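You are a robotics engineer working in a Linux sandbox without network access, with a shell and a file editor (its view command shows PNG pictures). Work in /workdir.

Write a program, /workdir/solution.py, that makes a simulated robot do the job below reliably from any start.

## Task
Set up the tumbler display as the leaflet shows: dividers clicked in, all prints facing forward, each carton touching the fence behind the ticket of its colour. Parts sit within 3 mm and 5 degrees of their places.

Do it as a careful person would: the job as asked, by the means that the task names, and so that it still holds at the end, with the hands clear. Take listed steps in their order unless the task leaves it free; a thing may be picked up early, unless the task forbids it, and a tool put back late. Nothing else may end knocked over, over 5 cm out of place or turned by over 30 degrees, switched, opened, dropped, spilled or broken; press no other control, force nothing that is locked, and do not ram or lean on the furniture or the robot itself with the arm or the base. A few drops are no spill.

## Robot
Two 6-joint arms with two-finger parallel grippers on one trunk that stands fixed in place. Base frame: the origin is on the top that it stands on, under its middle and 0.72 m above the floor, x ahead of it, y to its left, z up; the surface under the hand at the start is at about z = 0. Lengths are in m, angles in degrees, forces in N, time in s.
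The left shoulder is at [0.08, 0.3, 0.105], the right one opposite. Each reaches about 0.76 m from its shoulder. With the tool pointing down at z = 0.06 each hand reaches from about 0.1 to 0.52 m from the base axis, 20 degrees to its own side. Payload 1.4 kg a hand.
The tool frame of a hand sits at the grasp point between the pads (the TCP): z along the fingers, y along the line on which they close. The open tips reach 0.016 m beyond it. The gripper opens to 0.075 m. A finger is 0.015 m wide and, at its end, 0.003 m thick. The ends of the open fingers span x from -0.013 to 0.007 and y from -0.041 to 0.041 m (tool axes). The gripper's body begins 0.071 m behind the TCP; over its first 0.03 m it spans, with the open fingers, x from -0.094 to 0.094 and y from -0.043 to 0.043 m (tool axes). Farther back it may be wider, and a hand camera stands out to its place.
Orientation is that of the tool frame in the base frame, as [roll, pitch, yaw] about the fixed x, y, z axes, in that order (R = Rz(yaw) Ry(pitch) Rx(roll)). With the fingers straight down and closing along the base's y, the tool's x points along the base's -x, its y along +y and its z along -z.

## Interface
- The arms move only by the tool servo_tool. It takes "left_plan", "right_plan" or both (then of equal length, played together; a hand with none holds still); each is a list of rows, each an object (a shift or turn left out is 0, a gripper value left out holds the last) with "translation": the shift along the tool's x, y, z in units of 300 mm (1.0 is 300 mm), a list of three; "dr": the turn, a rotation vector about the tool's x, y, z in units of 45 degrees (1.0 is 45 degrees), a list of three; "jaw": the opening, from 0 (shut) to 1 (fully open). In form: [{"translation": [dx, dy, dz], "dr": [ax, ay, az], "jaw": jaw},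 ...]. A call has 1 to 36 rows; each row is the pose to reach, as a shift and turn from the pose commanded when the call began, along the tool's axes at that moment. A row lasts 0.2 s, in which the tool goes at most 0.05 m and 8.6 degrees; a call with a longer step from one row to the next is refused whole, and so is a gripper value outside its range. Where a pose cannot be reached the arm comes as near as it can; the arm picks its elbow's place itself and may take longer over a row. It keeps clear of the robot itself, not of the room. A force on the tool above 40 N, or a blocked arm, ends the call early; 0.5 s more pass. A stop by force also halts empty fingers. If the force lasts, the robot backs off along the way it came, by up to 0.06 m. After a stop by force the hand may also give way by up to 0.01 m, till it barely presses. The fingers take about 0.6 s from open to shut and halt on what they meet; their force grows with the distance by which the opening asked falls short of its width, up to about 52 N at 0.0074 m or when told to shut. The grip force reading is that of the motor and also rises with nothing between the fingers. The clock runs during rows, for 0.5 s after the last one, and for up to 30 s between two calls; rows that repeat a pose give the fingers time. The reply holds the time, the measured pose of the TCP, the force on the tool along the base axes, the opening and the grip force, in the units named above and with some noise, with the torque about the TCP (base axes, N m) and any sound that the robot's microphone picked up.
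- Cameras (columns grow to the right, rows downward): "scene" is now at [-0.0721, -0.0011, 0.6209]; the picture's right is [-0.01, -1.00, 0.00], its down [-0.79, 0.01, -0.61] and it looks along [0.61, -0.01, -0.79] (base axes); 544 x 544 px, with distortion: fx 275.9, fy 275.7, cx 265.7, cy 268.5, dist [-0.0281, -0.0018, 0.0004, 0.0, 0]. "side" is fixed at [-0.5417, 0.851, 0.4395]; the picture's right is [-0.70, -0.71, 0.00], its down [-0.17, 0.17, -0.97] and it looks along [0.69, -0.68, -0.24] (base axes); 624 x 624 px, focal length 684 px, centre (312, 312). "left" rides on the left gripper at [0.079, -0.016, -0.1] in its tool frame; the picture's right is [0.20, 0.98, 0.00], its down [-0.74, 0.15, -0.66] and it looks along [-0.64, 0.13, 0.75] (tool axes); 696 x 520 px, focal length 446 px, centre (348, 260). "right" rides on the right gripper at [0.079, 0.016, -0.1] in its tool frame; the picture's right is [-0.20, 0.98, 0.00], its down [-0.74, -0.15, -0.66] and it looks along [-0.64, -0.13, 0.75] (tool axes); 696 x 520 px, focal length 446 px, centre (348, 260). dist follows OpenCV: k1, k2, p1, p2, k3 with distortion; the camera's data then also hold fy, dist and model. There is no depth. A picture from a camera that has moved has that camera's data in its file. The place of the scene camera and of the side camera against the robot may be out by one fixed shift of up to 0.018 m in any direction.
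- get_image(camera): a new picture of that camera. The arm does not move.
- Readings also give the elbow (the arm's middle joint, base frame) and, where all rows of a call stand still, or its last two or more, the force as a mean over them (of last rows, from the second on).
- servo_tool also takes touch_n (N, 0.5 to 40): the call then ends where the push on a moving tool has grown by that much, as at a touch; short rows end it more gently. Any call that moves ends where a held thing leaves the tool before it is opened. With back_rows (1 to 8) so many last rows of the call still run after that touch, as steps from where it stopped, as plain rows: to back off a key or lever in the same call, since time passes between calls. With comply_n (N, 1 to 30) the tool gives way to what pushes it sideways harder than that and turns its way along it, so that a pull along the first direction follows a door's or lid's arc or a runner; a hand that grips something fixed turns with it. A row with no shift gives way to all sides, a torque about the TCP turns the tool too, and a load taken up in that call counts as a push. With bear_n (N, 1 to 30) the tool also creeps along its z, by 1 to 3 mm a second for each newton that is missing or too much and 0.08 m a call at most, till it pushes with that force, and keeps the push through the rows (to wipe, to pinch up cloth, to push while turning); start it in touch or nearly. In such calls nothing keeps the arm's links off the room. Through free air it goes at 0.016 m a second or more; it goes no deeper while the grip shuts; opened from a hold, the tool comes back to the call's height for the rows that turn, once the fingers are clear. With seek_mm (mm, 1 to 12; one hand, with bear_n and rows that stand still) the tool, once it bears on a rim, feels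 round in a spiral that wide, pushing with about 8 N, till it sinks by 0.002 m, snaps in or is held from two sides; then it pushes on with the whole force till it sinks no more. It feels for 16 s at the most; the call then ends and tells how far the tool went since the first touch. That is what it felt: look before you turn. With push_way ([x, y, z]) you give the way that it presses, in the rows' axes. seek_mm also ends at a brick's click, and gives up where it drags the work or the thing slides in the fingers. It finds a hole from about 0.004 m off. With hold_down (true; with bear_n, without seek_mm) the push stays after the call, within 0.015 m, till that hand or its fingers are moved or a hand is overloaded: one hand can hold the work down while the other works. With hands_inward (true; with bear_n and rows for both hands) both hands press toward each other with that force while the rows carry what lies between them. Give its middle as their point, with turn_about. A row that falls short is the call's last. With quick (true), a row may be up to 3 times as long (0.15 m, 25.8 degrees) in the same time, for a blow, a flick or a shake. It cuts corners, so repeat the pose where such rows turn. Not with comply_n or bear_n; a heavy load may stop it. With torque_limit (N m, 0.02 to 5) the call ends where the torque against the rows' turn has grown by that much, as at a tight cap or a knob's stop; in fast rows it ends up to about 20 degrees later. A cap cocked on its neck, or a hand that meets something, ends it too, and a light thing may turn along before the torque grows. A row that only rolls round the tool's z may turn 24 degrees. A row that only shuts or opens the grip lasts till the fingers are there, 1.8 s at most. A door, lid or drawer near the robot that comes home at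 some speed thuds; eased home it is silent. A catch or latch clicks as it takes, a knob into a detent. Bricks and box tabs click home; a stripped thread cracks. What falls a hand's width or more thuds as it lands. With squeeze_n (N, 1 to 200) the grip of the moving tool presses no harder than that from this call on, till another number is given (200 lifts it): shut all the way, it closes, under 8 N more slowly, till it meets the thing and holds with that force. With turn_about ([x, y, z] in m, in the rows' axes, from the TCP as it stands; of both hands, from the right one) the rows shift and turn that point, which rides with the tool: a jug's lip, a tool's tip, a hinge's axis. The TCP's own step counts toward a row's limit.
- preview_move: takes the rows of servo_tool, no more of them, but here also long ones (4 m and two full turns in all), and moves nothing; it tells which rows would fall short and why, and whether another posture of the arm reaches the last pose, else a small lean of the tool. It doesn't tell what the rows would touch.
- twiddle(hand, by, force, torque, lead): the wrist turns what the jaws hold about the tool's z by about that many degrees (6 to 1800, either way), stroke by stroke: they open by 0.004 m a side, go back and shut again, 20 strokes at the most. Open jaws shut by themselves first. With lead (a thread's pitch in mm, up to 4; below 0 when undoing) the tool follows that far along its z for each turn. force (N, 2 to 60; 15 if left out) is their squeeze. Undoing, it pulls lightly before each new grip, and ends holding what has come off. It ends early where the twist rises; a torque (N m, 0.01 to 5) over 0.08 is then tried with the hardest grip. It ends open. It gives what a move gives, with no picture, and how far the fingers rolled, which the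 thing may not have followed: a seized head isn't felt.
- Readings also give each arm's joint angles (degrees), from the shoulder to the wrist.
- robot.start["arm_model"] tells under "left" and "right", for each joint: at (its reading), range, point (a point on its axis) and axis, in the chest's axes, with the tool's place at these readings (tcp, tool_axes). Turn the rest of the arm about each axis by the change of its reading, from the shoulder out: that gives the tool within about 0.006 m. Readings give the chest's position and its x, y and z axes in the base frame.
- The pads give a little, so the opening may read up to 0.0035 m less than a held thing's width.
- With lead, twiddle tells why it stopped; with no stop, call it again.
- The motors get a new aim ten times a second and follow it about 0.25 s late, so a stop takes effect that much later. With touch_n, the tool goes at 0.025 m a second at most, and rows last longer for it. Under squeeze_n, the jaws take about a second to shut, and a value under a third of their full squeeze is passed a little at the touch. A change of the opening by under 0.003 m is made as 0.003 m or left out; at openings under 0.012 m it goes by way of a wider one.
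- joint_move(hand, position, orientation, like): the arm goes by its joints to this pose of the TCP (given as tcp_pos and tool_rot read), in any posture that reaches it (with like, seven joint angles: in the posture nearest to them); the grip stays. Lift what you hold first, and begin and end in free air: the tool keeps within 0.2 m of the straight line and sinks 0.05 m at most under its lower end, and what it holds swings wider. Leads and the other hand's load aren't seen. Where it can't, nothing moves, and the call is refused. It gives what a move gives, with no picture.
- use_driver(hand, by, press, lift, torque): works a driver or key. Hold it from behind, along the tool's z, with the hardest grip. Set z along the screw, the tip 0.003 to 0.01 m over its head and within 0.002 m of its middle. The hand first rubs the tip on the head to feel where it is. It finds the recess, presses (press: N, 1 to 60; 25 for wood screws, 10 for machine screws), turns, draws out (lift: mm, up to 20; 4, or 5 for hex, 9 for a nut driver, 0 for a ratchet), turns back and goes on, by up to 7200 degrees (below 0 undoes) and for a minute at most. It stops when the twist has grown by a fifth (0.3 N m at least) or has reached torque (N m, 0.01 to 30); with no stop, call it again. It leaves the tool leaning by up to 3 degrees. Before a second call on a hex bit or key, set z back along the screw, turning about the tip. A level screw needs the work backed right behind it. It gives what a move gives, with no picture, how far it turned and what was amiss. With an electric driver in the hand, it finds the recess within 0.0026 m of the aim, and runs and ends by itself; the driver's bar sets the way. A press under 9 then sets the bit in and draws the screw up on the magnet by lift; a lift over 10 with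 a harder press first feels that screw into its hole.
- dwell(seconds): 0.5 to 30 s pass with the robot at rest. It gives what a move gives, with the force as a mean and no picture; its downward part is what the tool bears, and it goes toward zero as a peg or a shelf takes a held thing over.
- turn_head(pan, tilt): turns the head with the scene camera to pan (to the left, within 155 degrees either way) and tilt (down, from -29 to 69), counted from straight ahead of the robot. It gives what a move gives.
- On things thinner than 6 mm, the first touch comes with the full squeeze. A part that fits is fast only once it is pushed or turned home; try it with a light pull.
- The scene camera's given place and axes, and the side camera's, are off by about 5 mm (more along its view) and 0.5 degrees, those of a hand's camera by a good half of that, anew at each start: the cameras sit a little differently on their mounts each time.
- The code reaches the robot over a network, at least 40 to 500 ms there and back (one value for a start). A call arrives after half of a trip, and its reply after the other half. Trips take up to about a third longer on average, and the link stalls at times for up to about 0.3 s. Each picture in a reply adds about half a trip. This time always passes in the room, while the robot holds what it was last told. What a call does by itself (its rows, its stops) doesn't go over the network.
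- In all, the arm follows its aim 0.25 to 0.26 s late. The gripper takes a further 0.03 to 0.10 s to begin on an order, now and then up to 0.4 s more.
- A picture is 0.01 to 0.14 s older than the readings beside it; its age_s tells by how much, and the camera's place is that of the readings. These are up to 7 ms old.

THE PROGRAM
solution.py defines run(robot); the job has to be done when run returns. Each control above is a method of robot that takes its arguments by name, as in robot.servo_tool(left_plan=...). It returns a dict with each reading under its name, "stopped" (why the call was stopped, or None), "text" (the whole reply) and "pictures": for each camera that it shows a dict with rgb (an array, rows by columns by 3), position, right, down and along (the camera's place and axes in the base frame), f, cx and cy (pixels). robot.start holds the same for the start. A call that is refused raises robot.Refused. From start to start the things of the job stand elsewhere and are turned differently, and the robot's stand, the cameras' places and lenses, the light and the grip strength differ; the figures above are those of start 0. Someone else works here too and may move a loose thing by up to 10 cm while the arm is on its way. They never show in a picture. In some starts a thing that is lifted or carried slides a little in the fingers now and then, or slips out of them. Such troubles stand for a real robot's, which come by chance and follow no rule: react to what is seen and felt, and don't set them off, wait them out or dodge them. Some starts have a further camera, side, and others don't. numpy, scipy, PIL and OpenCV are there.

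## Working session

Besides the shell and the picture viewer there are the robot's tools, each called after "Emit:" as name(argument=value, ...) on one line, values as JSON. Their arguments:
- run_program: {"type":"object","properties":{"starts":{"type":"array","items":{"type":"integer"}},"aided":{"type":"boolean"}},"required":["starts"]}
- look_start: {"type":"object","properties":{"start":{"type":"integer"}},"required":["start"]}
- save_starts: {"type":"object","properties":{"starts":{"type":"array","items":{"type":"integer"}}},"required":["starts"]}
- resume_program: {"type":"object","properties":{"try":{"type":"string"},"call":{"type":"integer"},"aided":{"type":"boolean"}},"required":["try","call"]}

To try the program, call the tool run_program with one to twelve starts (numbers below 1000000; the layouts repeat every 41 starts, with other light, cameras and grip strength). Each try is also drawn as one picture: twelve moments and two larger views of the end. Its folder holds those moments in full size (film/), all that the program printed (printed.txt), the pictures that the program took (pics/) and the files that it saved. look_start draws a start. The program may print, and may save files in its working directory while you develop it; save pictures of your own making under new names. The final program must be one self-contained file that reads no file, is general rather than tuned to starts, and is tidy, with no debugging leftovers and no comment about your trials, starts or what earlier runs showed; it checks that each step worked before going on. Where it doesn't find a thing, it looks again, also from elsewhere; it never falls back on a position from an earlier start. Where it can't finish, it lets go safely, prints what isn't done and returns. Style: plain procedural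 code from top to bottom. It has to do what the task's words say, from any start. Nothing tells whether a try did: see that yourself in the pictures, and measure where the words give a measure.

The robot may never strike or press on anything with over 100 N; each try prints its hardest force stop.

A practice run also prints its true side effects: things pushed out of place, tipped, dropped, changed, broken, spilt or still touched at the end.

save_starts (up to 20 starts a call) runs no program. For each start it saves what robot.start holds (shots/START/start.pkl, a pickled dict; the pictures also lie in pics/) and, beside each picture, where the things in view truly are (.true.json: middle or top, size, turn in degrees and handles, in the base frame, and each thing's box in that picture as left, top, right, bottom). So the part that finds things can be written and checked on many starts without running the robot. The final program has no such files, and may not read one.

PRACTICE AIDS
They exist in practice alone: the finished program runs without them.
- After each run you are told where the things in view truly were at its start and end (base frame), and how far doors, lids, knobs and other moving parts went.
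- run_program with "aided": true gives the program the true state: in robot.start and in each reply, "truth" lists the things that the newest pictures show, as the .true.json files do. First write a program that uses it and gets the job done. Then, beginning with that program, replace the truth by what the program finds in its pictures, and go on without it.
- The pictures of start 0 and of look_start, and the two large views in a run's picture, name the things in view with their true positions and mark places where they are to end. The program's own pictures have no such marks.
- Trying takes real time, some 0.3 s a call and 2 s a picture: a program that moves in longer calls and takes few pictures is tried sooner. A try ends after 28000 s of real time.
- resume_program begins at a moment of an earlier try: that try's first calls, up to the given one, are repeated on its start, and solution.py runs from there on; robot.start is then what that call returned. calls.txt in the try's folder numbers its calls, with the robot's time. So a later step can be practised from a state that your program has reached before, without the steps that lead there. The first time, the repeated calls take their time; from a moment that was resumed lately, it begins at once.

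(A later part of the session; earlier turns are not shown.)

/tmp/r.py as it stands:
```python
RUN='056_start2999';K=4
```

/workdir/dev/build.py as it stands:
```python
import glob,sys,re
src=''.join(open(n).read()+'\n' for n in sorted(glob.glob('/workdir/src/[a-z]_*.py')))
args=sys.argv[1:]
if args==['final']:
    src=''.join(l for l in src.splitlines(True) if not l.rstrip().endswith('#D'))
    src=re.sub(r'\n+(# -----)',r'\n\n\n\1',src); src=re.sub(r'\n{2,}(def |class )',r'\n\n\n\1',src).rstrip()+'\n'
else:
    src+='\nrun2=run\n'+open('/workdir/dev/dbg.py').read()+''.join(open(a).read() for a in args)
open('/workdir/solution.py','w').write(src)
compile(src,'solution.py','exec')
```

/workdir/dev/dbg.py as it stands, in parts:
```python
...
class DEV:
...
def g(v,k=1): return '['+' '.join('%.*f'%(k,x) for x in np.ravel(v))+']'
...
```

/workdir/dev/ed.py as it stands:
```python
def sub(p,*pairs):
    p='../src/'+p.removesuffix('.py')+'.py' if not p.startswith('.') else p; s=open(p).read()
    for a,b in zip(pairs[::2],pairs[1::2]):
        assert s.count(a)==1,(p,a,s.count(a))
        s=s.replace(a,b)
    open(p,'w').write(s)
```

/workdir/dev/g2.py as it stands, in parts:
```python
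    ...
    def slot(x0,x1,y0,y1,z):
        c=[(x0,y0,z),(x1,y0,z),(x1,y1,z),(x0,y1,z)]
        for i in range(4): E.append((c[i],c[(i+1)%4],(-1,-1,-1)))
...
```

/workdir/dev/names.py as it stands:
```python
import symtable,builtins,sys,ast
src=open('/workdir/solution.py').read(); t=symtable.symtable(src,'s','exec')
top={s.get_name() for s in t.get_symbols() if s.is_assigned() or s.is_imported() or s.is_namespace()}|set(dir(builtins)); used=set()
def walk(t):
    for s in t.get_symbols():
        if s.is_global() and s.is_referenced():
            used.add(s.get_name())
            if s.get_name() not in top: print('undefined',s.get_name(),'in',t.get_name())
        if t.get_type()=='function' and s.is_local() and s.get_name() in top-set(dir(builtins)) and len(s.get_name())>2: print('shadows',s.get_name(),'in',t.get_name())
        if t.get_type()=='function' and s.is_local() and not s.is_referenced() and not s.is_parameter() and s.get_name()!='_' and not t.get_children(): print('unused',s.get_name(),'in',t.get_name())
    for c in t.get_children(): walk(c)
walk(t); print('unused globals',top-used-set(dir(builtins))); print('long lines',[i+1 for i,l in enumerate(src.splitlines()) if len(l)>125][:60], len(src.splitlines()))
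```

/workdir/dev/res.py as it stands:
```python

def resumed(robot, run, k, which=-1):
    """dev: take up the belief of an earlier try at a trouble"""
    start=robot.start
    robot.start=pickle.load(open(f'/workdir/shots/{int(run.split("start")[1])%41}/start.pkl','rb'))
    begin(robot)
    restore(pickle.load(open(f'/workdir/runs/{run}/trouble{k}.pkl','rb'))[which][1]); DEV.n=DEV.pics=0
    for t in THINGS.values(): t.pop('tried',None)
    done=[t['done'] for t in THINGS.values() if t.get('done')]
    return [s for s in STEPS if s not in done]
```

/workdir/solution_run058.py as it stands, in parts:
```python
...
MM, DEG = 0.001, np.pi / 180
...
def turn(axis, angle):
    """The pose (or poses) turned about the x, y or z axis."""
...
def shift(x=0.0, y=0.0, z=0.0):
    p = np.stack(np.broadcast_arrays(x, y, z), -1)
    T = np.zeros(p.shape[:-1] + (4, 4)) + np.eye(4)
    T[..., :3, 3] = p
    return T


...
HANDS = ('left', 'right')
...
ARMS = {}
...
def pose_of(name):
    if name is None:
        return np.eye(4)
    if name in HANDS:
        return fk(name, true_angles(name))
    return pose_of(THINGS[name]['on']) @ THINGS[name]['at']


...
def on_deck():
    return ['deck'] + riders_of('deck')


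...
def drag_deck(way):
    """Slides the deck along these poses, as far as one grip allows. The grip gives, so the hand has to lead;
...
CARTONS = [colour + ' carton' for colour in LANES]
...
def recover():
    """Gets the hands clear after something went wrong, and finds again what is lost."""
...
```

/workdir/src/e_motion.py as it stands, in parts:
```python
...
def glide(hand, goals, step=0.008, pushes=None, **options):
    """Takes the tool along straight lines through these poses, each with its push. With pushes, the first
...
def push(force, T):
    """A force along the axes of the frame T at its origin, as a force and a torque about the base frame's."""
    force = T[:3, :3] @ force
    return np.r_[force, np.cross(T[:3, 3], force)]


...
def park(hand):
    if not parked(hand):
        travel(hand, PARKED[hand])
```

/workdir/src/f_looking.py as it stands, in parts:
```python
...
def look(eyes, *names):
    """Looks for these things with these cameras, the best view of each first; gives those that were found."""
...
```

```bash
cd /workdir/dev; python3 - <<'E'
from ed import sub
sub('j_deck','''    aim, grasp, spent = pose_of(hand), inv(start) @ pose_of(hand), 0
''','''    aim, grasp, spent, relief = pose_of(hand), inv(start) @ pose_of(hand), 0, 2
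''','''        down = [push((0, 0, -5 * (handle == 'header')), shift(*pose_of(hand)[:3, 3]))] * 2
        stop = glide(hand, [aim, goal], 0.008 if norm(lag[:3]) < 0.04 else 0.004, down)
''','''        down = [push((0, 0, (relief - 5) * (handle == 'header')), shift(*pose_of(hand)[:3, 3]))] * 2
        stop = glide(hand, [aim, goal], 0.008 if norm(lag[:3]) < 0.04 else 0.004, down)
        relief = np.clip(relief + 0.7 * (ARMS[hand]['force'][2] - 3), 0, 9)
''','''    it bears down on the header to keep that in its slot. Gives''','''    it bears down lightly on the header to keep that in its slot. Gives''',
"ARMS[hand]['width'], ARMS[hand]['force'])  #D","ARMS[hand]['width'], ARMS[hand]['force'], g(relief))  #D")
E
cat > exp11.py <<'E'
def run2(robot):
    steps=resumed(robot,RUN,K)
    recover()
    here=pose_of('deck')
    out=[shift(0.004*k,-0.02*k)@here for k in range(1,8)]
    back=out[-2::-1]+[here]
    back2=[shift(0,0.02*k)@here@turn(2,k*3*DEG) for k in range(1,8)]
    for way in (out,back,back2,back2[-2::-1]+[here]):
        print('WAY')
        for _ in range(4):
            way=drag_deck(way)
            if len(way)<2: break
        for hand in HANDS: park(hand)
        DEV.end()
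E
echo "RUN='056_start2999';K=4" > /tmp/r.py; python3 build.py res.py /tmp/r.py exp11.py
```

```text
(no output)
```

Emit:
resume_program(try="056_start2999", call=1021, aided=true)

```text
start 2999: the program ran to its end; ended at 1865 s after 76 calls; force stops 0; side effects: none; picture: runs/062_start2999/film.png
truly, at the start (base frame, m): display deck middle [0.28, -0.102, 0.019], turned -59.0 degrees; front fence middle [0.288, 0.2, 0.023], turned -90.0 degrees; header board middle [0.334, 0.2, 0.1], turned -90.0 degrees; little tumbler carton middle [0.219, -0.387, 0.063], turned 109.0 degrees; yellow price ticket middle [0.12, -0.38, 0.024], turned -90.0 degrees; little tumbler carton middle [0.31, -0.411, 0.063], turned -177.0 degrees; pink price ticket middle [0.12, -0.442, 0.024], turned -90.0 degrees; little tumbler carton middle [0.178, -0.304, 0.063], turned 94.0 degrees; blue price ticket middle [0.12, -0.318, 0.024], turned -90.0 degrees; lane divider middle [0.16, 0.23, 0.034], turned -90.0 degrees; lane divider middle [0.16, 0.19, 0.034], turned -90.0 degrees; lane divider middle [0.16, 0.15, 0.034], turned -90.0 degrees; lane divider middle [0.16, 0.11, 0.034], turned -90.0 degrees; tumbler shipping case middle [0.55, 0.41, 0.068], turned -87.0 degrees
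truly, at the end (base frame, m): display deck middle [0.282, -0.286, 0.019], turned 111.0 degrees; front fence middle [0.33, -0.266, 0.025], turned -69.0 degrees; header board middle [0.213, -0.312, 0.102], turned 111.0 degrees; little tumbler carton middle [0.324, -0.338, 0.081], turned 113.0 degrees; yellow price ticket middle [0.12, -0.38, 0.024], turned -90.0 degrees; little tumbler carton middle [0.301, -0.275, 0.081], turned 111.0 degrees; pink price ticket middle [0.12, -0.442, 0.024], turned -90.0 degrees; little tumbler carton middle [0.277, -0.213, 0.081], turned 111.0 degrees; blue price ticket middle [0.12, -0.318, 0.024], turned -90.0 degrees; lane divider middle [0.239, -0.196, 0.036], turned -69.0 degrees; lane divider middle [0.262, -0.258, 0.036], turned -69.0 degrees; lane divider middle [0.309, -0.381, 0.036], turned 111.0 degrees; lane divider middle [0.286, -0.319, 0.036], turned 111.0 degrees
```

```bash
cd /workdir; grep "^WAY\|^DRAG\|^  drag\|RAISE\|CRASH\|END.*\(carton\|header\)" runs/062_start2999/out.txt | sed 's/ -*0\.[01] | -*0\.[01] -*0\.[01]//g; /END/!s/\.[0-9] / /g; /END/!s/\.[0-9]\]/]/g' | cut -c1-170
```

```text
WAY
DRAG right header [-75 0 160 | -176 0 35] 7 of 7 [285 -283 110] [313 -423 110]
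  drag 2 [64 -9 0] lag [-36 -6 15 | -0 0 -0] grip [-14 -3 5 | -1 5 0] 0.0035 [ 0 13  7] [5]
END header board [0.8 74.7 102.0] tilt 2 yaw 0
END little tumbler carton [-63.6 -20.6 81.0] tilt 0 yaw 2
END little tumbler carton [3.5 -21.7 81.0] tilt 0 yaw 0
END little tumbler carton [69.9 -21.5 81.0] tilt 0 yaw 0
WAY
DRAG right header [-75 0 160 | -176 0 35] 7 of 7 [283 -279 111] [285 -283 110]
END header board [0.8 74.7 102.0] tilt 2 yaw 0
END little tumbler carton [-63.6 -20.6 81.0] tilt 0 yaw 2
END little tumbler carton [3.5 -21.7 81.0] tilt 0 yaw 0
END little tumbler carton [69.9 -21.5 81.0] tilt 0 yaw 0
WAY
DRAG right header [-75 0 160 | -176 0 35] 7 of 7 [282 -284 110] [285 -143 131]
  drag 1 [-41 18 -4] lag [25 20 -10 | -2 0 -4] grip [10 8 -9 | 2 -5 -1] 0.0035 [-1 -8  4] [3]
END header board [-2.7 73.9 107.0] tilt 3 yaw 0
END little tumbler carton [-63.6 -20.6 81.0] tilt 0 yaw 2
END little tumbler carton [3.5 -21.7 81.0] tilt 0 yaw 0
END little tumbler carton [69.9 -21.5 81.0] tilt 0 yaw 0
WAY
DRAG right header [80 0 80 | -0 -145 -0] 7 of 7 [287 -289 111] [285 -283 110]
END header board [0.5 73.7 102.0] tilt 1 yaw 0
END little tumbler carton [-63.6 -20.6 81.0] tilt 0 yaw 2
END little tumbler carton [3.5 -21.7 81.0] tilt 0 yaw 0
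END little tumbler carton [69.9 -21.5 81.0] tilt 0 yaw 0
END header board [0.5 73.7 102.0] tilt 1 yaw 0
END little tumbler carton [-63.6 -20.6 81.0] tilt 0 yaw 2
END little tumbler carton [3.5 -21.7 81.0] tilt 0 yaw 0
END little tumbler carton [69.9 -21.5 81.0] tilt 0 yaw 0
```

```bash
cd /workdir/dev; sed -n '/^def locate/,/^def take_view/p' ../src/d_belief.py; python3 - <<'E'
from ed import sub
sub('j_deck','''        found = look(['scene', hand], 'deck')
''','''        found = follow_deck(hand)
''','''    look(['scene', hand], 'deck')
    sizes''','''    follow_deck(hand)
    sizes''','''def drag_deck(way):''','''def follow_deck(hand):
    """Looks where the deck has got to; where too little of it shows, by the large parts on it."""
    return look(['scene', hand], 'deck') or look(['scene'], *[name for name in CARTONS + ['header'] if name in on_deck()])


def drag_deck(way):''','''        glide(hand, [aim, pose_of('deck') @ grasp], 0.008, np.zeros((2, 6)))
''','''        down = [push((0, 0, -force * (handle == 'header')), shift(*pose_of(hand)[:3, 3])) for force in (2, 4, 10, 0)]
        glide(hand, [aim] + [pose_of('deck') @ grasp] * 3, 0.008, down)
''')
E
python3 build.py res.py /tmp/r.py exp11.py
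```

```text
def locate(view, name, widely=True):
    """Looks for a thing in a view, near where it should be, and learns from it. Tells whether it is there.
    A held part counts as having slid if it fits clearly better that way."""
    camera, here = view['camera'], pose_of(name)
    T = inv(pose_of(camera)) @ here
    A = outward(inv(here)) @ (errors_of(name) - errors_of(camera))
    boxes = [(to_box @ here, half) for to_box, half in boxes_of(THINGS)]
    model = joined([(THINGS[name]['shape'], np.eye(4))]
                   + [(THINGS[part]['shape'], THINGS[part]['at']) for part in riders_of(name) if name != 'deck'])
    fits = []
    for sliding in (False, True):
        P = WORLD['errors'].copy()
        spread = np.linalg.cholesky(A @ P @ A.T + np.diag(np.repeat([0.05 * MM, 0.03 * DEG], 3) ** 2))
        if widely:
            z, info, share, seen = fit(view, model, T, spread, boxes)
        else:
            z, info, share, seen = refine(view, model, T, spread, np.zeros(6), boxes)
        score = share - (0.003 + 0.35 / (seen + 8)) * z @ z - sliding * (0.04 + 7 / (seen + 1))
        fits.append((score, P, spread, z, info, share, seen))
        if sliding or THINGS[name]['on'] not in HANDS or not THINGS[name]['kind'] or fits[0][0] > 0.88:
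            break
        slid(name, SLID)
    _, P, spread, z, info, share, seen = max(fits, key=lambda f: f[0])
    found = (share - 0.45) * seen ** 0.5 >= 1.6 and seen >= 18 and z @ z < 40
    WORLD['errors'] = fits[0][1]
    DEV.located(view, name + '~' * (P is not fits[0][1]), model, T, T @ nudge(spread @ z), boxes, share, seen, z, found)  #D
    if found:
        gain = P @ A.T @ inv(spread).T
        for _ in range(2):
            left = twist(inv(T) @ (T @ nudge(spread @ z))) - twist(inv(T) @ inv(pose_of(camera)) @ pose_of(name))
            change = gain @ np.linalg.solve(spread, left)
            for thing in THINGS.values():
                thing['at'] = thing['at'] @ nudge(change[thing['slot']])
            for hand, arm in ARMS.items():
                arm['bias'], BASE[hand] = arm['bias'] + change[arm['slot']], pose_of(hand + ' base')[:3, 3]
        WORLD['errors'] = P - gain @ (np.eye(6) - inv(info)) @ gain.T
    return found


def take_view(eye):
```

Emit:
resume_program(try="056_start2999", call=1021, aided=true)

```text
start 2999: the program ran to its end; ended at 2088 s after 226 calls; force stops 0; side effects: none; picture: runs/063_start2999/film.png
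truly, at the start (base frame, m): display deck middle [0.28, -0.102, 0.019], turned -59.0 degrees; front fence middle [0.288, 0.2, 0.023], turned -90.0 degrees; header board middle [0.334, 0.2, 0.1], turned -90.0 degrees; little tumbler carton middle [0.219, -0.387, 0.063], turned 109.0 degrees; yellow price ticket middle [0.12, -0.38, 0.024], turned -90.0 degrees; little tumbler carton middle [0.31, -0.411, 0.063], turned -177.0 degrees; pink price ticket middle [0.12, -0.442, 0.024], turned -90.0 degrees; little tumbler carton middle [0.178, -0.304, 0.063], turned 94.0 degrees; blue price ticket middle [0.12, -0.318, 0.024], turned -90.0 degrees; lane divider middle [0.16, 0.23, 0.034], turned -90.0 degrees; lane divider middle [0.16, 0.19, 0.034], turned -90.0 degrees; lane divider middle [0.16, 0.15, 0.034], turned -90.0 degrees; lane divider middle [0.16, 0.11, 0.034], turned -90.0 degrees; tumbler shipping case middle [0.55, 0.41, 0.068], turned -87.0 degrees
truly, at the end (base frame, m): display deck middle [0.295, -0.154, 0.019], turned 131.0 degrees; front fence middle [0.335, -0.119, 0.025], turned -49.0 degrees; header board middle [0.243, -0.2, 0.102], turned 131.0 degrees; little tumbler carton middle [0.355, -0.192, 0.081], turned 132.0 degrees; yellow price ticket middle [0.12, -0.38, 0.024], turned -90.0 degrees; little tumbler carton middle [0.312, -0.141, 0.081], turned 132.0 degrees; pink price ticket middle [0.12, -0.442, 0.024], turned -90.0 degrees; little tumbler carton middle [0.267, -0.093, 0.081], turned 132.0 degrees; blue price ticket middle [0.12, -0.318, 0.024], turned -90.0 degrees; lane divider middle [0.225, -0.084, 0.036], turned -49.0 degrees; lane divider middle [0.268, -0.134, 0.036], turned -49.0 degrees; lane divider middle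 [0.354, -0.234, 0.036], turned 131.0 degrees; lane divider middle [0.311, -0.184, 0.036], turned 131.0 degrees
```

```bash
cd /workdir; grep "^WAY\|^DRAG\|^  drag\|RAISE\|CRASH\|END.*\(carton\|header\)" runs/063_start2999/out.txt | sed 's/ -*0\.[01] | -*0\.[01] -*0\.[01]//g; /END/!s/\.[0-9] / /g; /END/!s/\.[0-9]\]/]/g' | cut -c1-170
```

```text
WAY
DRAG right header [-75 0 160 | -176 0 35] 7 of 7 [285 -283 110] [313 -423 110]
  drag 2 [60 -11 0] lag [-36 -6 15 | -0 0 -0] grip [-12 -4 4 | -1 6 0] 0.0035 [ 1 12  8] [5]
  drag 1 [42 0 3] lag [-71 -17 29 | 0 -0 0] grip [-13 -6 4 | -3 12 1] 0.0038 [ 0 19  3] [5]
  drag 1 [40 0 3] lag [-99 -30 40 | 3 -0 7] grip [-13 -7 4 | -3 15 1] 0.0035 [ 0 19  4] [6]
  drag 1 [39 -1 2] lag [-107 -33 44 | 3 -0 8] grip [-13 -8 4 | -3 15 1] 0.0035 [ 1 20  2] [6]
END header board [0.8 73.5 102.0] tilt 1 yaw 0
END little tumbler carton [-64.1 -20.6 81.0] tilt 0 yaw 2
END little tumbler carton [2.7 -21.8 81.0] tilt 0 yaw 0
END little tumbler carton [69.0 -21.7 81.0] tilt 0 yaw 0
WAY
DRAG right header [-75 0 160 | -176 0 35] 7 of 7 [281 -284 113] [285 -283 110]
END header board [-0.1 73.9 102.0] tilt 2 yaw 0
END little tumbler carton [-64.1 -20.6 81.0] tilt 0 yaw 2
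END little tumbler carton [2.7 -21.8 81.0] tilt 0 yaw 0
END little tumbler carton [69.0 -21.7 81.0] tilt 0 yaw 0
WAY
DRAG right header [-75 0 160 | -176 0 35] 7 of 7 [283 -284 113] [285 -143 131]
  drag 1 [-35 19 -3] lag [26 20 -10 | -1 0 -2] grip [5 9 -7 | 2 -5 -1] 0.0032 [ 0 -7  4. ] [2]
  drag 1 [-31 17 -4] lag [54 38 -20 | -2 0 -5] grip [8 12 -13 | 4 -11 -3] 0.0035 [ -5 -17   1] [1]
  drag 2 [-32 11 -7] lag [80 53 -30 | -4 0 -11] grip [8 13 -11 | 2 -11 -4] 0.0035 [ -4 -18   0] [0]
  drag 2 [-5 -11 -1] lag [77 41 -29 | -6 0 -17] grip [9 8 -10 | 1 -12 -3] 0.0035 [  3 -13   2] [0]
DRAG left header [80 -0 130 | -166 0 68] 4 of 4 [298 -222 118] [285 -143 131]
  drag 1 [-39 16 -7] lag [19 -1 -19 | -4 0 -4] grip [5 -0 -4 | -2 -2 -2] 0.0038 [  6 -11   1] [1]
  drag 1 [-32 14 -4] lag [39 -0 -38 | -9 0 -9] grip [10 -1 -12 | -3 -4 -4] 0.0048 [ 9 -9.  -1. ] [0]
  drag 2 [-14 22 -1] lag [57 7 -54 | -11 0 -11] grip [13 2 -16 | -2 -4 -5] 0.0045 [  8 -12   0] [0]
  drag 3 [-5 30 -4] lag [55 41 -51 | -9 0 -9] grip [11 5 -15 | -1 -3 -8] 0.0051 [  7 -15   0] [0]
  drag 3 [1 26 -3] lag [42 55 -37 | -12 0 -12] grip [10 7 -14 | -0 -3 -9] 0.0058 [  3 -19  -0] [0]
  drag 3 [4 25 -4] lag [36 70 -31 | -14 0 -14] grip [9 7 -14 | -0 -3 -10] 0.0061 [  1 -12   0] [0]
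  drag 3 [-0 23 -4] lag [32 83 -27 | -17 0 -17] grip [12 8 -18 | -0 -2 -11] 0.0064 [-2.  -8 -0] [0]
  drag 3 [0 22 -4] lag [36 91 -30 | -19 1 -19] grip [11 8 -18 | -0 -2 -11] 0.0064 [ -7 -12.   -0] [0]
DRAG left header [37 -0 160 | -170 0 57] 2 of 2 [261 -163 126] [285 -143 131]
  drag 1 [4 25 -4] lag [-4 24 3 | -2 -0 -3] grip [-3 0 1 | 0 -0 -0] 0.0032 [-5 -4  3] [2]
  drag 1 [3 24 -4] lag [-10 41 7 | -5 -0 -6] grip [-2 1 0 | 1 0 -0] 0.0035 [-10   1  -0] [0]
  drag 1 [-2 23 -4] lag [-13 62 9 | -7 -0 -9] grip [-0 6 -5 | 2 0 -1] 0.0038 [-13  -4   5] [1]
  drag 1 [-4 19 -4] lag [-6 81 3 | -9 -0 -12] grip [-2 11 -11 | 2 0 -4] 0.0038 [-12  -2   5] [3]
  drag 1 [-6 9 -4] lag [-0 92 -1 | -11 -0 -15] grip [-4 9 -16 | 3 -0 -8] 0.0042 [-13.   -0   3] [3]
  drag 1 [-7 6 -4] lag [6 85 -5 | -14 -0 -19] grip [-4 8 -18 | 2 -0 -10] 0.0048 [-9 -4  4] [4]
  drag 1 [-12 -1 7] lag [12 84 -10 | -16 -0 -21] grip [-9 28 -18 | 4 -4 -9] 0.0038 [ -1 -11   0] [2]
  drag 1 [-17 2 9] lag [22 92 -18 | -5 -0 -6] grip [-4 35 -20 | 7 -5 -5] 0.0035 [ -2 -14   3] [2]
END header board [-0.2 70.3 102.0] tilt 1 yaw 0
END little tumbler carton [-68.4 -19.6 81.0] tilt 0 yaw 0
END little tumbler carton [-2.6 -21.8 81.0] tilt 0 yaw 0
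END little tumbler carton [63.6 -19.8 81.0] tilt 0 yaw 1
WAY
DRAG left header [37 -0 160 | -161 0 79] 7 of 7 [290 -153 139] [285 -283 110]
  drag 1 [21 -21 13] lag [0 -15 -0 | 9 0 7] grip [0 -1 1 | 3 -0 2] 0.0042 [-4 -5  7] [5]
  drag 1 [20 -28 9] lag [2 -29 -2 | 18 0 14] grip [-1 -4 0 | 4 0 5] 0.0054 [-6  2.   4] [6]
  drag 1 [16 -32 6] lag [1 -59 -1 | 23 0 18] grip [-4 -10 1 | 4 1 8] 0.0058 [-4 14  1] [5]
  drag 1 [14 -33 4] lag [0 -91 0 | 24 0 19] grip [-8 -16 1 | 3 2 9] 0.0061 [-1.  14  5] [6]
  drag 1 [14 -33 4] lag [-0 -120 2 | 26 0 20] grip [-9 -17 0 | 2 2 9] 0.0054 [4 8.  5] [8]
DRAG left header [37 -0 160 | -161 0 79] 7 of 7 [303 -152 129] [285 -283 110]
  drag 1 [14 -33 4] lag [-3 -28 5 | 3 0 2] grip [-2 -11 0 | -0 1 2] 0.0032 [-0 11  1] [1]
  drag 1 [14 -32 4] lag [-6 -56 9 | 6 0 4] grip [-4 -14 0 | -2 2 3] 0.0035 [ 2 13  7] [4]
  drag 1 [5 -35 10] lag [-7 -85 11 | 8 0 7] grip [3 -22 -14 | 1 2 10] 0.0032 [ 1 12  7] [7]
  drag 1 [5 -35 9] lag [24 -105 -27 | 20 0 16] grip [3 -22 -15 | 2 0 10] 0.0035 [6 7 1] [6]
  drag 1 [13 -32 3] lag [34 -106 -40 | 23 0 18] grip [-4 -21 -0 | -2 -0 5] 0.0038 [10  0  2. ] [5]
END header board [-0.6 69.4 102.0] tilt 2 yaw 0
END little tumbler carton [-68.0 -20.4 81.0] tilt 0 yaw 1
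END little tumbler carton [-1.3 -21.4 81.0] tilt 0 yaw 1
END little tumbler carton [64.4 -18.9 81.0] tilt 0 yaw 1
END header board [-0.6 69.4 102.0] tilt 2 yaw 0
END little tumbler carton [-68.0 -20.4 81.0] tilt 0 yaw 1
END little tumbler carton [-1.3 -21.4 81.0] tilt 0 yaw 1
END little tumbler carton [64.4 -18.9 81.0] tilt 0 yaw 1
```

```bash
cd /workdir/dev; python3 - <<'E'
from ed import sub
sub('j_deck','''    return look(['scene', hand], 'deck') or look(['scene'], *[name for name in CARTONS + ['header'] if name in on_deck()])
''','''    large = [name for name in CARTONS + ['header'] if name in on_deck()]
    return look(['scene', hand], 'deck') or look(['scene'], *large)
''')
E
python3 build.py final; python3 names.py | grep -v 'shadows\|unused . \|unused .* in '; python3 wrap.py; awk 'length>120' ../solution.py; cat all3.sh; time bash all3.sh 2>&1 | tail -50 | cut -c1-160
```

```text
unused globals {'run', '_', 'pinch_set', 'grasp_set'}
long lines [] 2779
LEFT
(timeout 570 python3 t3.py $(seq 0 2 40) > /tmp/a.txt 2>&1 & timeout 570 python3 t3.py $(seq 1 2 40) > /tmp/b.txt 2>&1; wait); sort -n /tmp/a.txt /tmp/b.txt | sed 's/0\././g; s/ [lr]\.[6-9]//g; s/ [lr]1.0//g'
0 [rd 4/4 359 11 -138] t t r1.1 t r1.1 F1.0 F1.0 18s
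1 [rd 6/6 295 -91 -101] l.5 t t t F1.0 r.5 F1.0 18s
2 t [rd 10/10 325 -318 -85] r.5 r.5 t [rh 1/1 325 -338 -75] t t F1.0 F1.0 25s
3 [rd 11/11 271 -136 166] r.5 r.5 F1.0 [rh 12/13 271 -156 -74] [lh 1/1 271 -176 -64] F1.0 9s
4 [rd 1/1 254 -107 173] r.5 F1.0 [rh 16/17 234 -127 -27] F1.0 9s
5 [ld 17/17 387 81 -149] l.3 t l1.1 t t r1.1 F1.0 r.4 F1.0 21s
6 [rd 4/4 300 -102 -99] [rh 12/12 280 -202 141] l.4 r.4 F1.0 r.5 r.5 [rh 2/2 320 -202 151] r.0 F1.0 14s
7 [ld 4/4 322 31 -138] r1.1 t r1.1 t r1.1 F1.0 F1.0 16s
8 [rd 7/7 365 12 -130] t l1.1 t r1.1 t r1.1 F1.0 F1.0 17s
9 [ld 10/10 263 16 -105] t r1.1 r1.1 F1.0 F.9 10s
10 [ld 12/12 293 -2 -107] t r1.1 t r1.1 t F1.0 F.9 19s
11 [rd 7/7 384 -169 6] t F1.0 F.9 10s
12 [ld 11/17 241 143 -120] [ld 6/6 281 163 -60] r.2 l.5 [lh 3/3 261 123 -90] t t t r1.1 F1.0 F1.0 30s
13 [rd 3/3 366 6 -141] t t r1.1 t r1.1 F1.0 F1.0 19s
14 [rd 8/8 317 -149 -7] t t F1.0 F1.0 18s
15 [rd 4/4 362 -193 -1] t t r1.1 t F1.0 F.4 20s
16 [ld 7/7 304 -94 -92] l.4 t F1.0 [lh 4/4 244 -114 -52] r.0 F1.0 14s
17 [rd 5/5 305 -250 -141] t F1.0 [rh 5/6 305 -250 -91] r.5 F1.0 16s
18 t [rd 4/4 314 -258 -89] r.5 r.5 [lh 8/9 274 -158 -9] t t F1.0 r.5 F1.0 29s
19 [rd 10/10 290 -246 -176] r.5 r1.1 t r1.1 F1.0 [rh 9/9 310 -266 -86] F1.0 19s
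20 [ld 11/11 236 -87 -119] t r1.1 t r1.1 F1.0 F1.0 14s
21 [ld 3/3 275 10 -117] t r1.1 t r.5 F1.0 F1.0 17s
22 [rd 12/14 359 -205 -62] [rd 2/2 359 -185 -42] t F1.0 F1.0 22s
23 [ld 9/9 308 3 -106] t t r1.1 t r1.1 F1.0 F1.0 18s
24 [rd 16/16 287 -133 164] r.5 F1.0 [rh 12/13 307 -233 -86] r.5 F1.0 8s
25 [rd 9/9 383 -157 6] r1.1 t F1.0 F.9 12s
26 [ld 15/15 349 5 -134] t r1.1 F1.0 F1.0 10s
27 [ld 13/13 351 21 -133] t l1.1 t r1.1 F1.0 F1.0 14s
28 t r1.1 t r1.1 F1.0 r.4 [rh 2/2 347 16 -140] F1.0 13s
29 [ld 13/13 363 8 -133] F1.0 F1.0 6s
30 [rd 10/10 249 -81 -115] t F1.0 F1.0 12s
31 [ld 11/11 358 -6 -120] t r1.1 t r1.1 F1.0 F1.0 14s
32 [rd 8/8 357 -226 -83] r.4 t r1.1 [lh 7/7 417 -246 -13] t t r.5 F1.0 F1.0 22s
33 [ld 4/4 303 -3 -104] r.5 t t r1.1 F1.0 F1.0 14s
34 [rd 11/11 324 -245 -84] r.4 r.4 [lh 6/8 324 -245 -24] [rh 2/2 324 -225 -4] F1.0 F.6 14s
35 [rd 8/8 374 -16 -117] t r1.1 F1.0 F1.0 10s
36 [ld 10/10 347 0 -129] t r1.1 t r1.1 t F1.0 F1.0 12s
37 [rd 5/6 363 -242 -75] r.4 r.4 [lh 5/9 323 -242 -25] [rh 4/4 343 -222 15] t t F1.0 F.8 25s
38 [ld 13/13 357 -18 -110] t l1.1 t r1.1 t r1.1 F1.0 F1.0 14s
39 [rd 7/7 352 -139 -3] l.5 l.5 t F1.0 F.9 12s
40 [rd 13/13 362 -169 -26] l.5 t F1.0 F1.0 12s
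real	5m52.845s
user	10m52.117s
sys	0m10.700s
```

```bash
cd /workdir; cp solution.py solution_run064.py; cp -r src src_bak18; grep -c "DEV\|#D" solution.py
```

```text
0
```

Emit:
run_program(starts=[3012,3013,3014,3015,3016])

```text
start 3012: the program ran to its end; ended at 2248 s after 1704 calls; force stops 0; side effects: none; picture: runs/064_start3012/film.png
truly, at the start (base frame, m): display deck middle [0.31, -0.246, 0.019], turned 84.0 degrees; front fence middle [0.338, 0.05, 0.023], turned -90.0 degrees; header board middle [0.384, 0.05, 0.1], turned -90.0 degrees; little tumbler carton middle [0.346, -0.54, 0.063], turned 132.0 degrees; yellow price ticket middle [0.17, -0.53, 0.024], turned -90.0 degrees; little tumbler carton middle [0.231, -0.536, 0.063], turned -23.0 degrees; pink price ticket middle [0.17, -0.592, 0.024], turned -90.0 degrees; little tumbler carton middle [0.367, -0.436, 0.063], turned 88.0 degrees; blue price ticket middle [0.17, -0.468, 0.024], turned -90.0 degrees; lane divider middle [0.21, 0.08, 0.034], turned -90.0 degrees; lane divider middle [0.21, 0.04, 0.034], turned -90.0 degrees; lane divider middle [0.21, 0.0, 0.034], turned -90.0 degrees; lane divider middle [0.21, -0.04, 0.034], turned -90.0 degrees; leaflet middle [0.55, -0.321, 0.133], turned -98.0 degrees; tumbler shipping case middle [0.6, 0.26, 0.068], turned -87.0 degrees
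truly, at the end (base frame, m): display deck middle [0.3, -0.236, 0.019], turned -125.0 degrees; front fence middle [0.257, -0.206, 0.025], turned -125.0 degrees; header board middle [0.358, -0.275, 0.102], turned -125.0 degrees; little tumbler carton middle [0.318, -0.171, 0.081], turned -125.0 degrees; yellow price ticket middle [0.277, -0.14, 0.026], turned -125.0 degrees; little tumbler carton middle [0.282, -0.223, 0.081], turned -125.0 degrees; pink price ticket middle [0.238, -0.193, 0.026], turned -125.0 degrees; little tumbler carton middle [0.245, -0.278, 0.081], turned -124.0 degrees; blue price ticket middle [0.2, -0.247, 0.026], turned -125.0 degrees; lane divider middle [0.326, -0.213, 0.036], turned -124.0 degrees; lane divider middle [0.288, -0.267, 0.036], turned -125.0 degrees; lane divider middle [0.251, -0.322, 0.036], turned 55.0 degrees; lane divider middle [0.363, -0.159, 0.036], turned 56.0 degrees
The display is set up.

start 3013: the program ran to its end; ended at 2860 s after 1923 calls; force stops 0; side effects: none; picture: runs/064_start3013/film.png
truly, at the start (base frame, m): display deck middle [0.296, -0.067, 0.019], turned -9.0 degrees; front fence middle [0.438, 0.2, 0.023], turned -90.0 degrees; header board middle [0.484, 0.2, 0.1], turned -90.0 degrees; little tumbler carton middle [0.475, -0.428, 0.063], turned 87.0 degrees; yellow price ticket middle [0.27, -0.38, 0.024], turned -90.0 degrees; little tumbler carton middle [0.323, -0.404, 0.063], turned 21.0 degrees; pink price ticket middle [0.27, -0.442, 0.024], turned -90.0 degrees; little tumbler carton middle [0.361, -0.267, 0.063], turned 93.0 degrees; blue price ticket middle [0.27, -0.318, 0.024], turned -90.0 degrees; lane divider middle [0.31, 0.23, 0.034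], turned -90.0 degrees; lane divider middle [0.31, 0.19, 0.034], turned -90.0 degrees; lane divider middle [0.31, 0.15, 0.034], turned -90.0 degrees; lane divider middle [0.31, 0.11, 0.034], turned -90.0 degrees; leaflet middle [0.647, -0.218, 0.133], turned -85.0 degrees; tumbler shipping case middle [0.7, 0.41, 0.068], turned -87.0 degrees
truly, at the end (base frame, m): display deck middle [0.315, -0.113, 0.019], turned -4.0 degrees; front fence middle [0.311, -0.166, 0.025], turned 176.0 degrees; header board middle [0.321, -0.044, 0.102], turned -4.0 degrees; little tumbler carton middle [0.249, -0.129, 0.081], turned -3.0 degrees; yellow price ticket middle [0.244, -0.184, 0.026], turned -4.0 degrees; little tumbler carton middle [0.313, -0.136, 0.081], turned -4.0 degrees; pink price ticket middle [0.31, -0.187, 0.026], turned -4.0 degrees; little tumbler carton middle [0.38, -0.14, 0.081], turned -4.0 degrees; blue price ticket middle [0.375, -0.194, 0.026], turned -4.0 degrees; lane divider middle [0.414, -0.113, 0.036], turned -4.0 degrees; lane divider middle [0.348, -0.108, 0.036], turned -4.0 degrees; lane divider middle [0.282, -0.103, 0.036], turned -4.0 degrees; lane divider middle [0.217, -0.098, 0.036], turned -4.0 degrees
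Trouble: the yellow carton does not sit right
Trouble: the header is not where it was
The display is set up.

start 3014: the program ran to its end; ended at 1721 s after 1305 calls; force stops 0; side effects: none; picture: runs/064_start3014/film.png
truly, at the start (base frame, m): display deck middle [0.215, 0.01, 0.019], turned -117.0 degrees; front fence middle [0.438, 0.3, 0.023], turned -90.0 degrees; header board middle [0.484, 0.3, 0.1], turned -90.0 degrees; little tumbler carton middle [0.482, -0.273, 0.063], turned -132.0 degrees; yellow price ticket middle [0.27, -0.28, 0.024], turned -90.0 degrees; little tumbler carton middle [0.361, -0.402, 0.063], turned -5.0 degrees; pink price ticket middle [0.27, -0.342, 0.024], turned -90.0 degrees; little tumbler carton middle [0.507, -0.075, 0.063], turned 24.0 degrees; blue price ticket middle [0.27, -0.218, 0.024], turned -90.0 degrees; lane divider middle [0.31, 0.33, 0.034], turned -90.0 degrees; lane divider middle [0.31, 0.29, 0.034], turned -90.0 degrees; lane divider middle [0.31, 0.25, 0.034], turned -90.0 degrees; lane divider middle [0.31, 0.21, 0.034], turned -90.0 degrees; leaflet middle [0.684, -0.047, 0.133], turned -82.0 degrees; tumbler shipping case middle [0.7, 0.51, 0.068], turned -87.0 degrees
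truly, at the end (base frame, m): display deck middle [0.257, 0.004, 0.019], turned -104.0 degrees; front fence middle [0.207, 0.017, 0.025], turned -104.0 degrees; header board middle [0.327, -0.014, 0.102], turned -104.0 degrees; little tumbler carton middle [0.252, 0.073, 0.081], turned -104.0 degrees; yellow price ticket middle [0.201, 0.087, 0.026], turned -104.0 degrees; little tumbler carton middle [0.236, 0.009, 0.081], turned -104.0 degrees; pink price ticket middle [0.184, 0.023, 0.026], turned -104.0 degrees; little tumbler carton middle [0.22, -0.054, 0.081], turned -104.0 degrees; blue price ticket middle [0.167, -0.042, 0.026], turned -104.0 degrees; lane divider middle [0.24, -0.094, 0.036], turned -105.0 degrees; lane divider middle [0.257, -0.03, 0.036], turned -105.0 degrees; lane divider middle [0.273, 0.034, 0.036], turned -105.0 degrees; lane divider middle [0.289, 0.098, 0.036], turned -104.0 degrees
The display is set up.

start 3015: the program ran to its end; ended at 2141 s after 1413 calls; force stops 2, the hardest at 40 N; side effects: none; picture: runs/064_start3015/film.png
truly, at the start (base frame, m): display deck middle [0.379, -0.225, 0.019], turned 178.0 degrees; front fence middle [0.388, 0.1, 0.023], turned -90.0 degrees; header board middle [0.434, 0.1, 0.1], turned -90.0 degrees; little tumbler carton middle [0.414, -0.52, 0.063], turned 61.0 degrees; yellow price ticket middle [0.22, -0.48, 0.024], turned -90.0 degrees; little tumbler carton middle [0.323, -0.614, 0.063], turned 2.0 degrees; pink price ticket middle [0.22, -0.542, 0.024], turned -90.0 degrees; little tumbler carton middle [0.35, -0.423, 0.063], turned -64.0 degrees; blue price ticket middle [0.22, -0.418, 0.024], turned -90.0 degrees; lane divider middle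 [0.26, 0.13, 0.034], turned -90.0 degrees; lane divider middle [0.26, 0.09, 0.034], turned -90.0 degrees; lane divider middle [0.26, 0.05, 0.034], turned -90.0 degrees; lane divider middle [0.26, 0.01, 0.034], turned -90.0 degrees; leaflet middle [0.65, -0.321, 0.133], turned -87.0 degrees; tumbler shipping case middle [0.65, 0.31, 0.068], turned -87.0 degrees
truly, at the end (base frame, m): display deck middle [0.334, -0.206, 0.019], turned -55.0 degrees; front fence middle [0.292, -0.237, 0.025], turned -54.0 degrees; header board middle [0.395, -0.163, 0.102], turned -55.0 degrees; little tumbler carton middle [0.276, -0.164, 0.081], turned -54.0 degrees; yellow price ticket middle [0.234, -0.196, 0.026], turned -55.0 degrees; little tumbler carton middle [0.314, -0.217, 0.081], turned -55.0 degrees; pink price ticket middle [0.272, -0.249, 0.026], turned -55.0 degrees; little tumbler carton middle [0.354, -0.274, 0.081], turned -54.0 degrees; blue price ticket middle [0.311, -0.304, 0.026], turned -55.0 degrees; lane divider middle [0.398, -0.282, 0.036], turned -54.0 degrees; lane divider middle [0.36, -0.228, 0.036], turned -54.0 degrees; lane divider middle [0.321, -0.175, 0.036], turned -55.0 degrees; lane divider middle [0.283, -0.121, 0.036], turned -55.0 degrees
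Trouble: the header does not find its slot
The display is set up.

start 3016: the program ran to its end; ended at 1813 s after 1248 calls; force stops 0; side effects: none; picture: runs/064_start3016/film.png
truly, at the start (base frame, m): display deck middle [0.308, 0.003, 0.019], turned -16.0 degrees; front fence middle [0.438, 0.3, 0.023], turned -90.0 degrees; header board middle [0.484, 0.3, 0.1], turned -90.0 degrees; little tumbler carton middle [0.424, -0.295, 0.063], turned 77.0 degrees; yellow price ticket middle [0.27, -0.28, 0.024], turned -90.0 degrees; little tumbler carton middle [0.409, -0.384, 0.063], turned 1.0 degrees; pink price ticket middle [0.27, -0.342, 0.024], turned -90.0 degrees; little tumbler carton middle [0.457, -0.211, 0.063], turned 86.0 degrees; blue price ticket middle [0.27, -0.218, 0.024], turned -90.0 degrees; lane divider middle [0.31, 0.33, 0.034], turned -90.0 degrees; lane divider middle [0.31, 0.29, 0.034], turned -90.0 degrees; lane divider middle [0.31, 0.25, 0.034], turned -90.0 degrees; lane divider middle [0.31, 0.21, 0.034], turned -90.0 degrees; leaflet middle [0.627, -0.137, 0.133], turned -84.0 degrees
truly, at the end (base frame, m): display deck middle [0.336, -0.001, 0.019], turned -136.0 degrees; front fence middle [0.299, 0.036, 0.025], turned 44.0 degrees; header board middle [0.387, -0.054, 0.102], turned -136.0 degrees; little tumbler carton middle [0.367, 0.061, 0.081], turned -135.0 degrees; yellow price ticket middle [0.33, 0.1, 0.026], turned -136.0 degrees; little tumbler carton middle [0.321, 0.015, 0.081], turned -136.0 degrees; pink price ticket middle [0.283, 0.053, 0.026], turned -136.0 degrees; little tumbler carton middle [0.274, -0.031, 0.081], turned -136.0 degrees; blue price ticket middle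 [0.236, 0.008, 0.026], turned -136.0 degrees; lane divider middle [0.27, -0.075, 0.036], turned -136.0 degrees; lane divider middle [0.318, -0.029, 0.036], turned -135.0 degrees; lane divider middle [0.365, 0.017, 0.036], turned -135.0 degrees; lane divider middle [0.412, 0.063, 0.036], turned -136.0 degrees
The display is set up.
```

```bash
cd /workdir; cat dev/chk.py; python3 dev/chk.py <<'E'
3012; D 300 -236 19 -125; f 257 -206 25 -125; h 358 -275 102 -125; c 318 -171 81 -125; y 277 -140 26 -125; c 282 -223 81 -125; p 238 -193 26 -125; c 245 -278 81 -124; b 200 -247 26 -125; d 326 -213 36 -124; d 288 -267 36 -125; d 251 -322 36 55; d 363 -159 36 56
3013; D 315 -113 19 -4; f 311 -166 25 176; h 321 -44 102 -4; c 249 -129 81 -3; y 244 -184 26 -4; c 313 -136 81 -4; p 310 -187 26 -4; c 380 -140 81 -4; b 375 -194 26 -4; d 414 -113 36 -4; d 348 -108 36 -4; d 282 -103 36 -4; d 217 -98 36 -4
3014; D 257 4 19 -104; f 207 17 25 -104; h 327 -14 102 -104; c 252 73 81 -104; y 201 87 26 -104; c 236 9 81 -104; p 184 23 26 -104; c 220 -54 81 -104; b 167 -42 26 -104; d 240 -94 36 -105; d 257 -30 36 -105; d 273 34 36 -105; d 289 98 36 -104
3015; D 334 -206 19 -55; f 292 -237 25 -54; h 395 -163 102 -55; c 276 -164 81 -54; y 234 -196 26 -55; c 314 -217 81 -55; p 272 -249 26 -55; c 354 -274 81 -54; b 311 -304 26 -55; d 398 -282 36 -54; d 360 -228 36 -54; d 321 -175 36 -55; d 283 -121 36 -55
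3016; D 336 -1 19 -136; f 299 36 25 44; h 387 -54 102 -136; c 367 61 81 -135; y 330 100 26 -136; c 321 15 81 -136; p 283 53 26 -136; c 274 -31 81 -136; b 236 8 26 -136; d 270 -75 36 -136; d 318 -29 36 -135; d 365 17 36 -135; d 412 63 36 -136
E
python3 - <<'E'
import cv2,numpy as np
ims=[cv2.imread(f'/workdir/runs/064_start{s}/film.png') for s in range(3012,3017)]
print([i.shape for i in ims])
E
```

```text
# stdin: one line a start: "label; kind x y z yaw; ..." (mm), the deck first
import sys,numpy as np
for line in sys.stdin:
    if not line.strip(): continue
    label,*items=[x.split() for x in line.strip().split(';')]
    _,*d=items[0]; X,Y,_,W=map(float,d); P=[(k,np.array(list(map(float,v)))) for k,*v in items[1:]]
    def errs(w):
        c,s=np.cos(np.radians(w)),np.sin(np.radians(w)); out=[]
        for k,(x,y,z,yaw) in P:
            x,y=c*(x-X)+s*(y-Y),-s*(x-X)+c*(y-Y)
            near=lambda xs:min(xs,key=lambda a:abs(a-x))
            G={'h':(0,72,102),'f':(0,-52,25),'d':(near((-99,-33,33,99)),8,36),'c':(near((-66,0,66)),-22.5,81),'y':(-66,-75,26),'p':(0,-75,26),'b':(66,-75,26)}[k]
            per=180 if k in 'fd' else 360
            out.append((x-G[0],y-G[1],z-G[2],(yaw-W+per/2)%per-per/2))
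        return np.array(out)
    ds=[i for i,(k,_) in enumerate(P) if k in 'dytpb']
    w=min(W+np.linspace(-.5,.5,11),key=lambda w:(errs(w)[ds,:2]**2).sum()); E=errs(w)
    print(label[0],len(P),'parts; worst %.1f mm %.0f deg |'%(np.linalg.norm(E[:,:3],axis=1).max(),np.abs(E[:,3]).max()),' '.join('%s(%.1f,%.1f,%.0f)'%(k,*e[:3]) for (k,_),e in zip(P,E) if np.linalg.norm(e[:3])>1.4))
3012 12 parts; worst 2.4 mm 1 deg | h(-1.1,-2.1,0) c(2.4,0.2,0)
3013 12 parts; worst 2.9 mm 1 deg | h(0.9,-2.7,0) c(1.3,1.7,0) b(-0.2,-1.4,0)
3014 12 parts; worst 1.3 mm 1 deg | 
3015 12 parts; worst 2.7 mm 1 deg | h(0.4,2.6,0) c(-1.9,-0.3,0) c(-2.7,-0.2,0)
3016 12 parts; worst 1.6 mm 1 deg | h(0.4,1.6,0) y(-0.1,-1.6,0)
[(1000, 1280, 3), (1000, 1280, 3), (1000, 1280, 3), (1000, 1280, 3), (1000, 1280, 3)]
```

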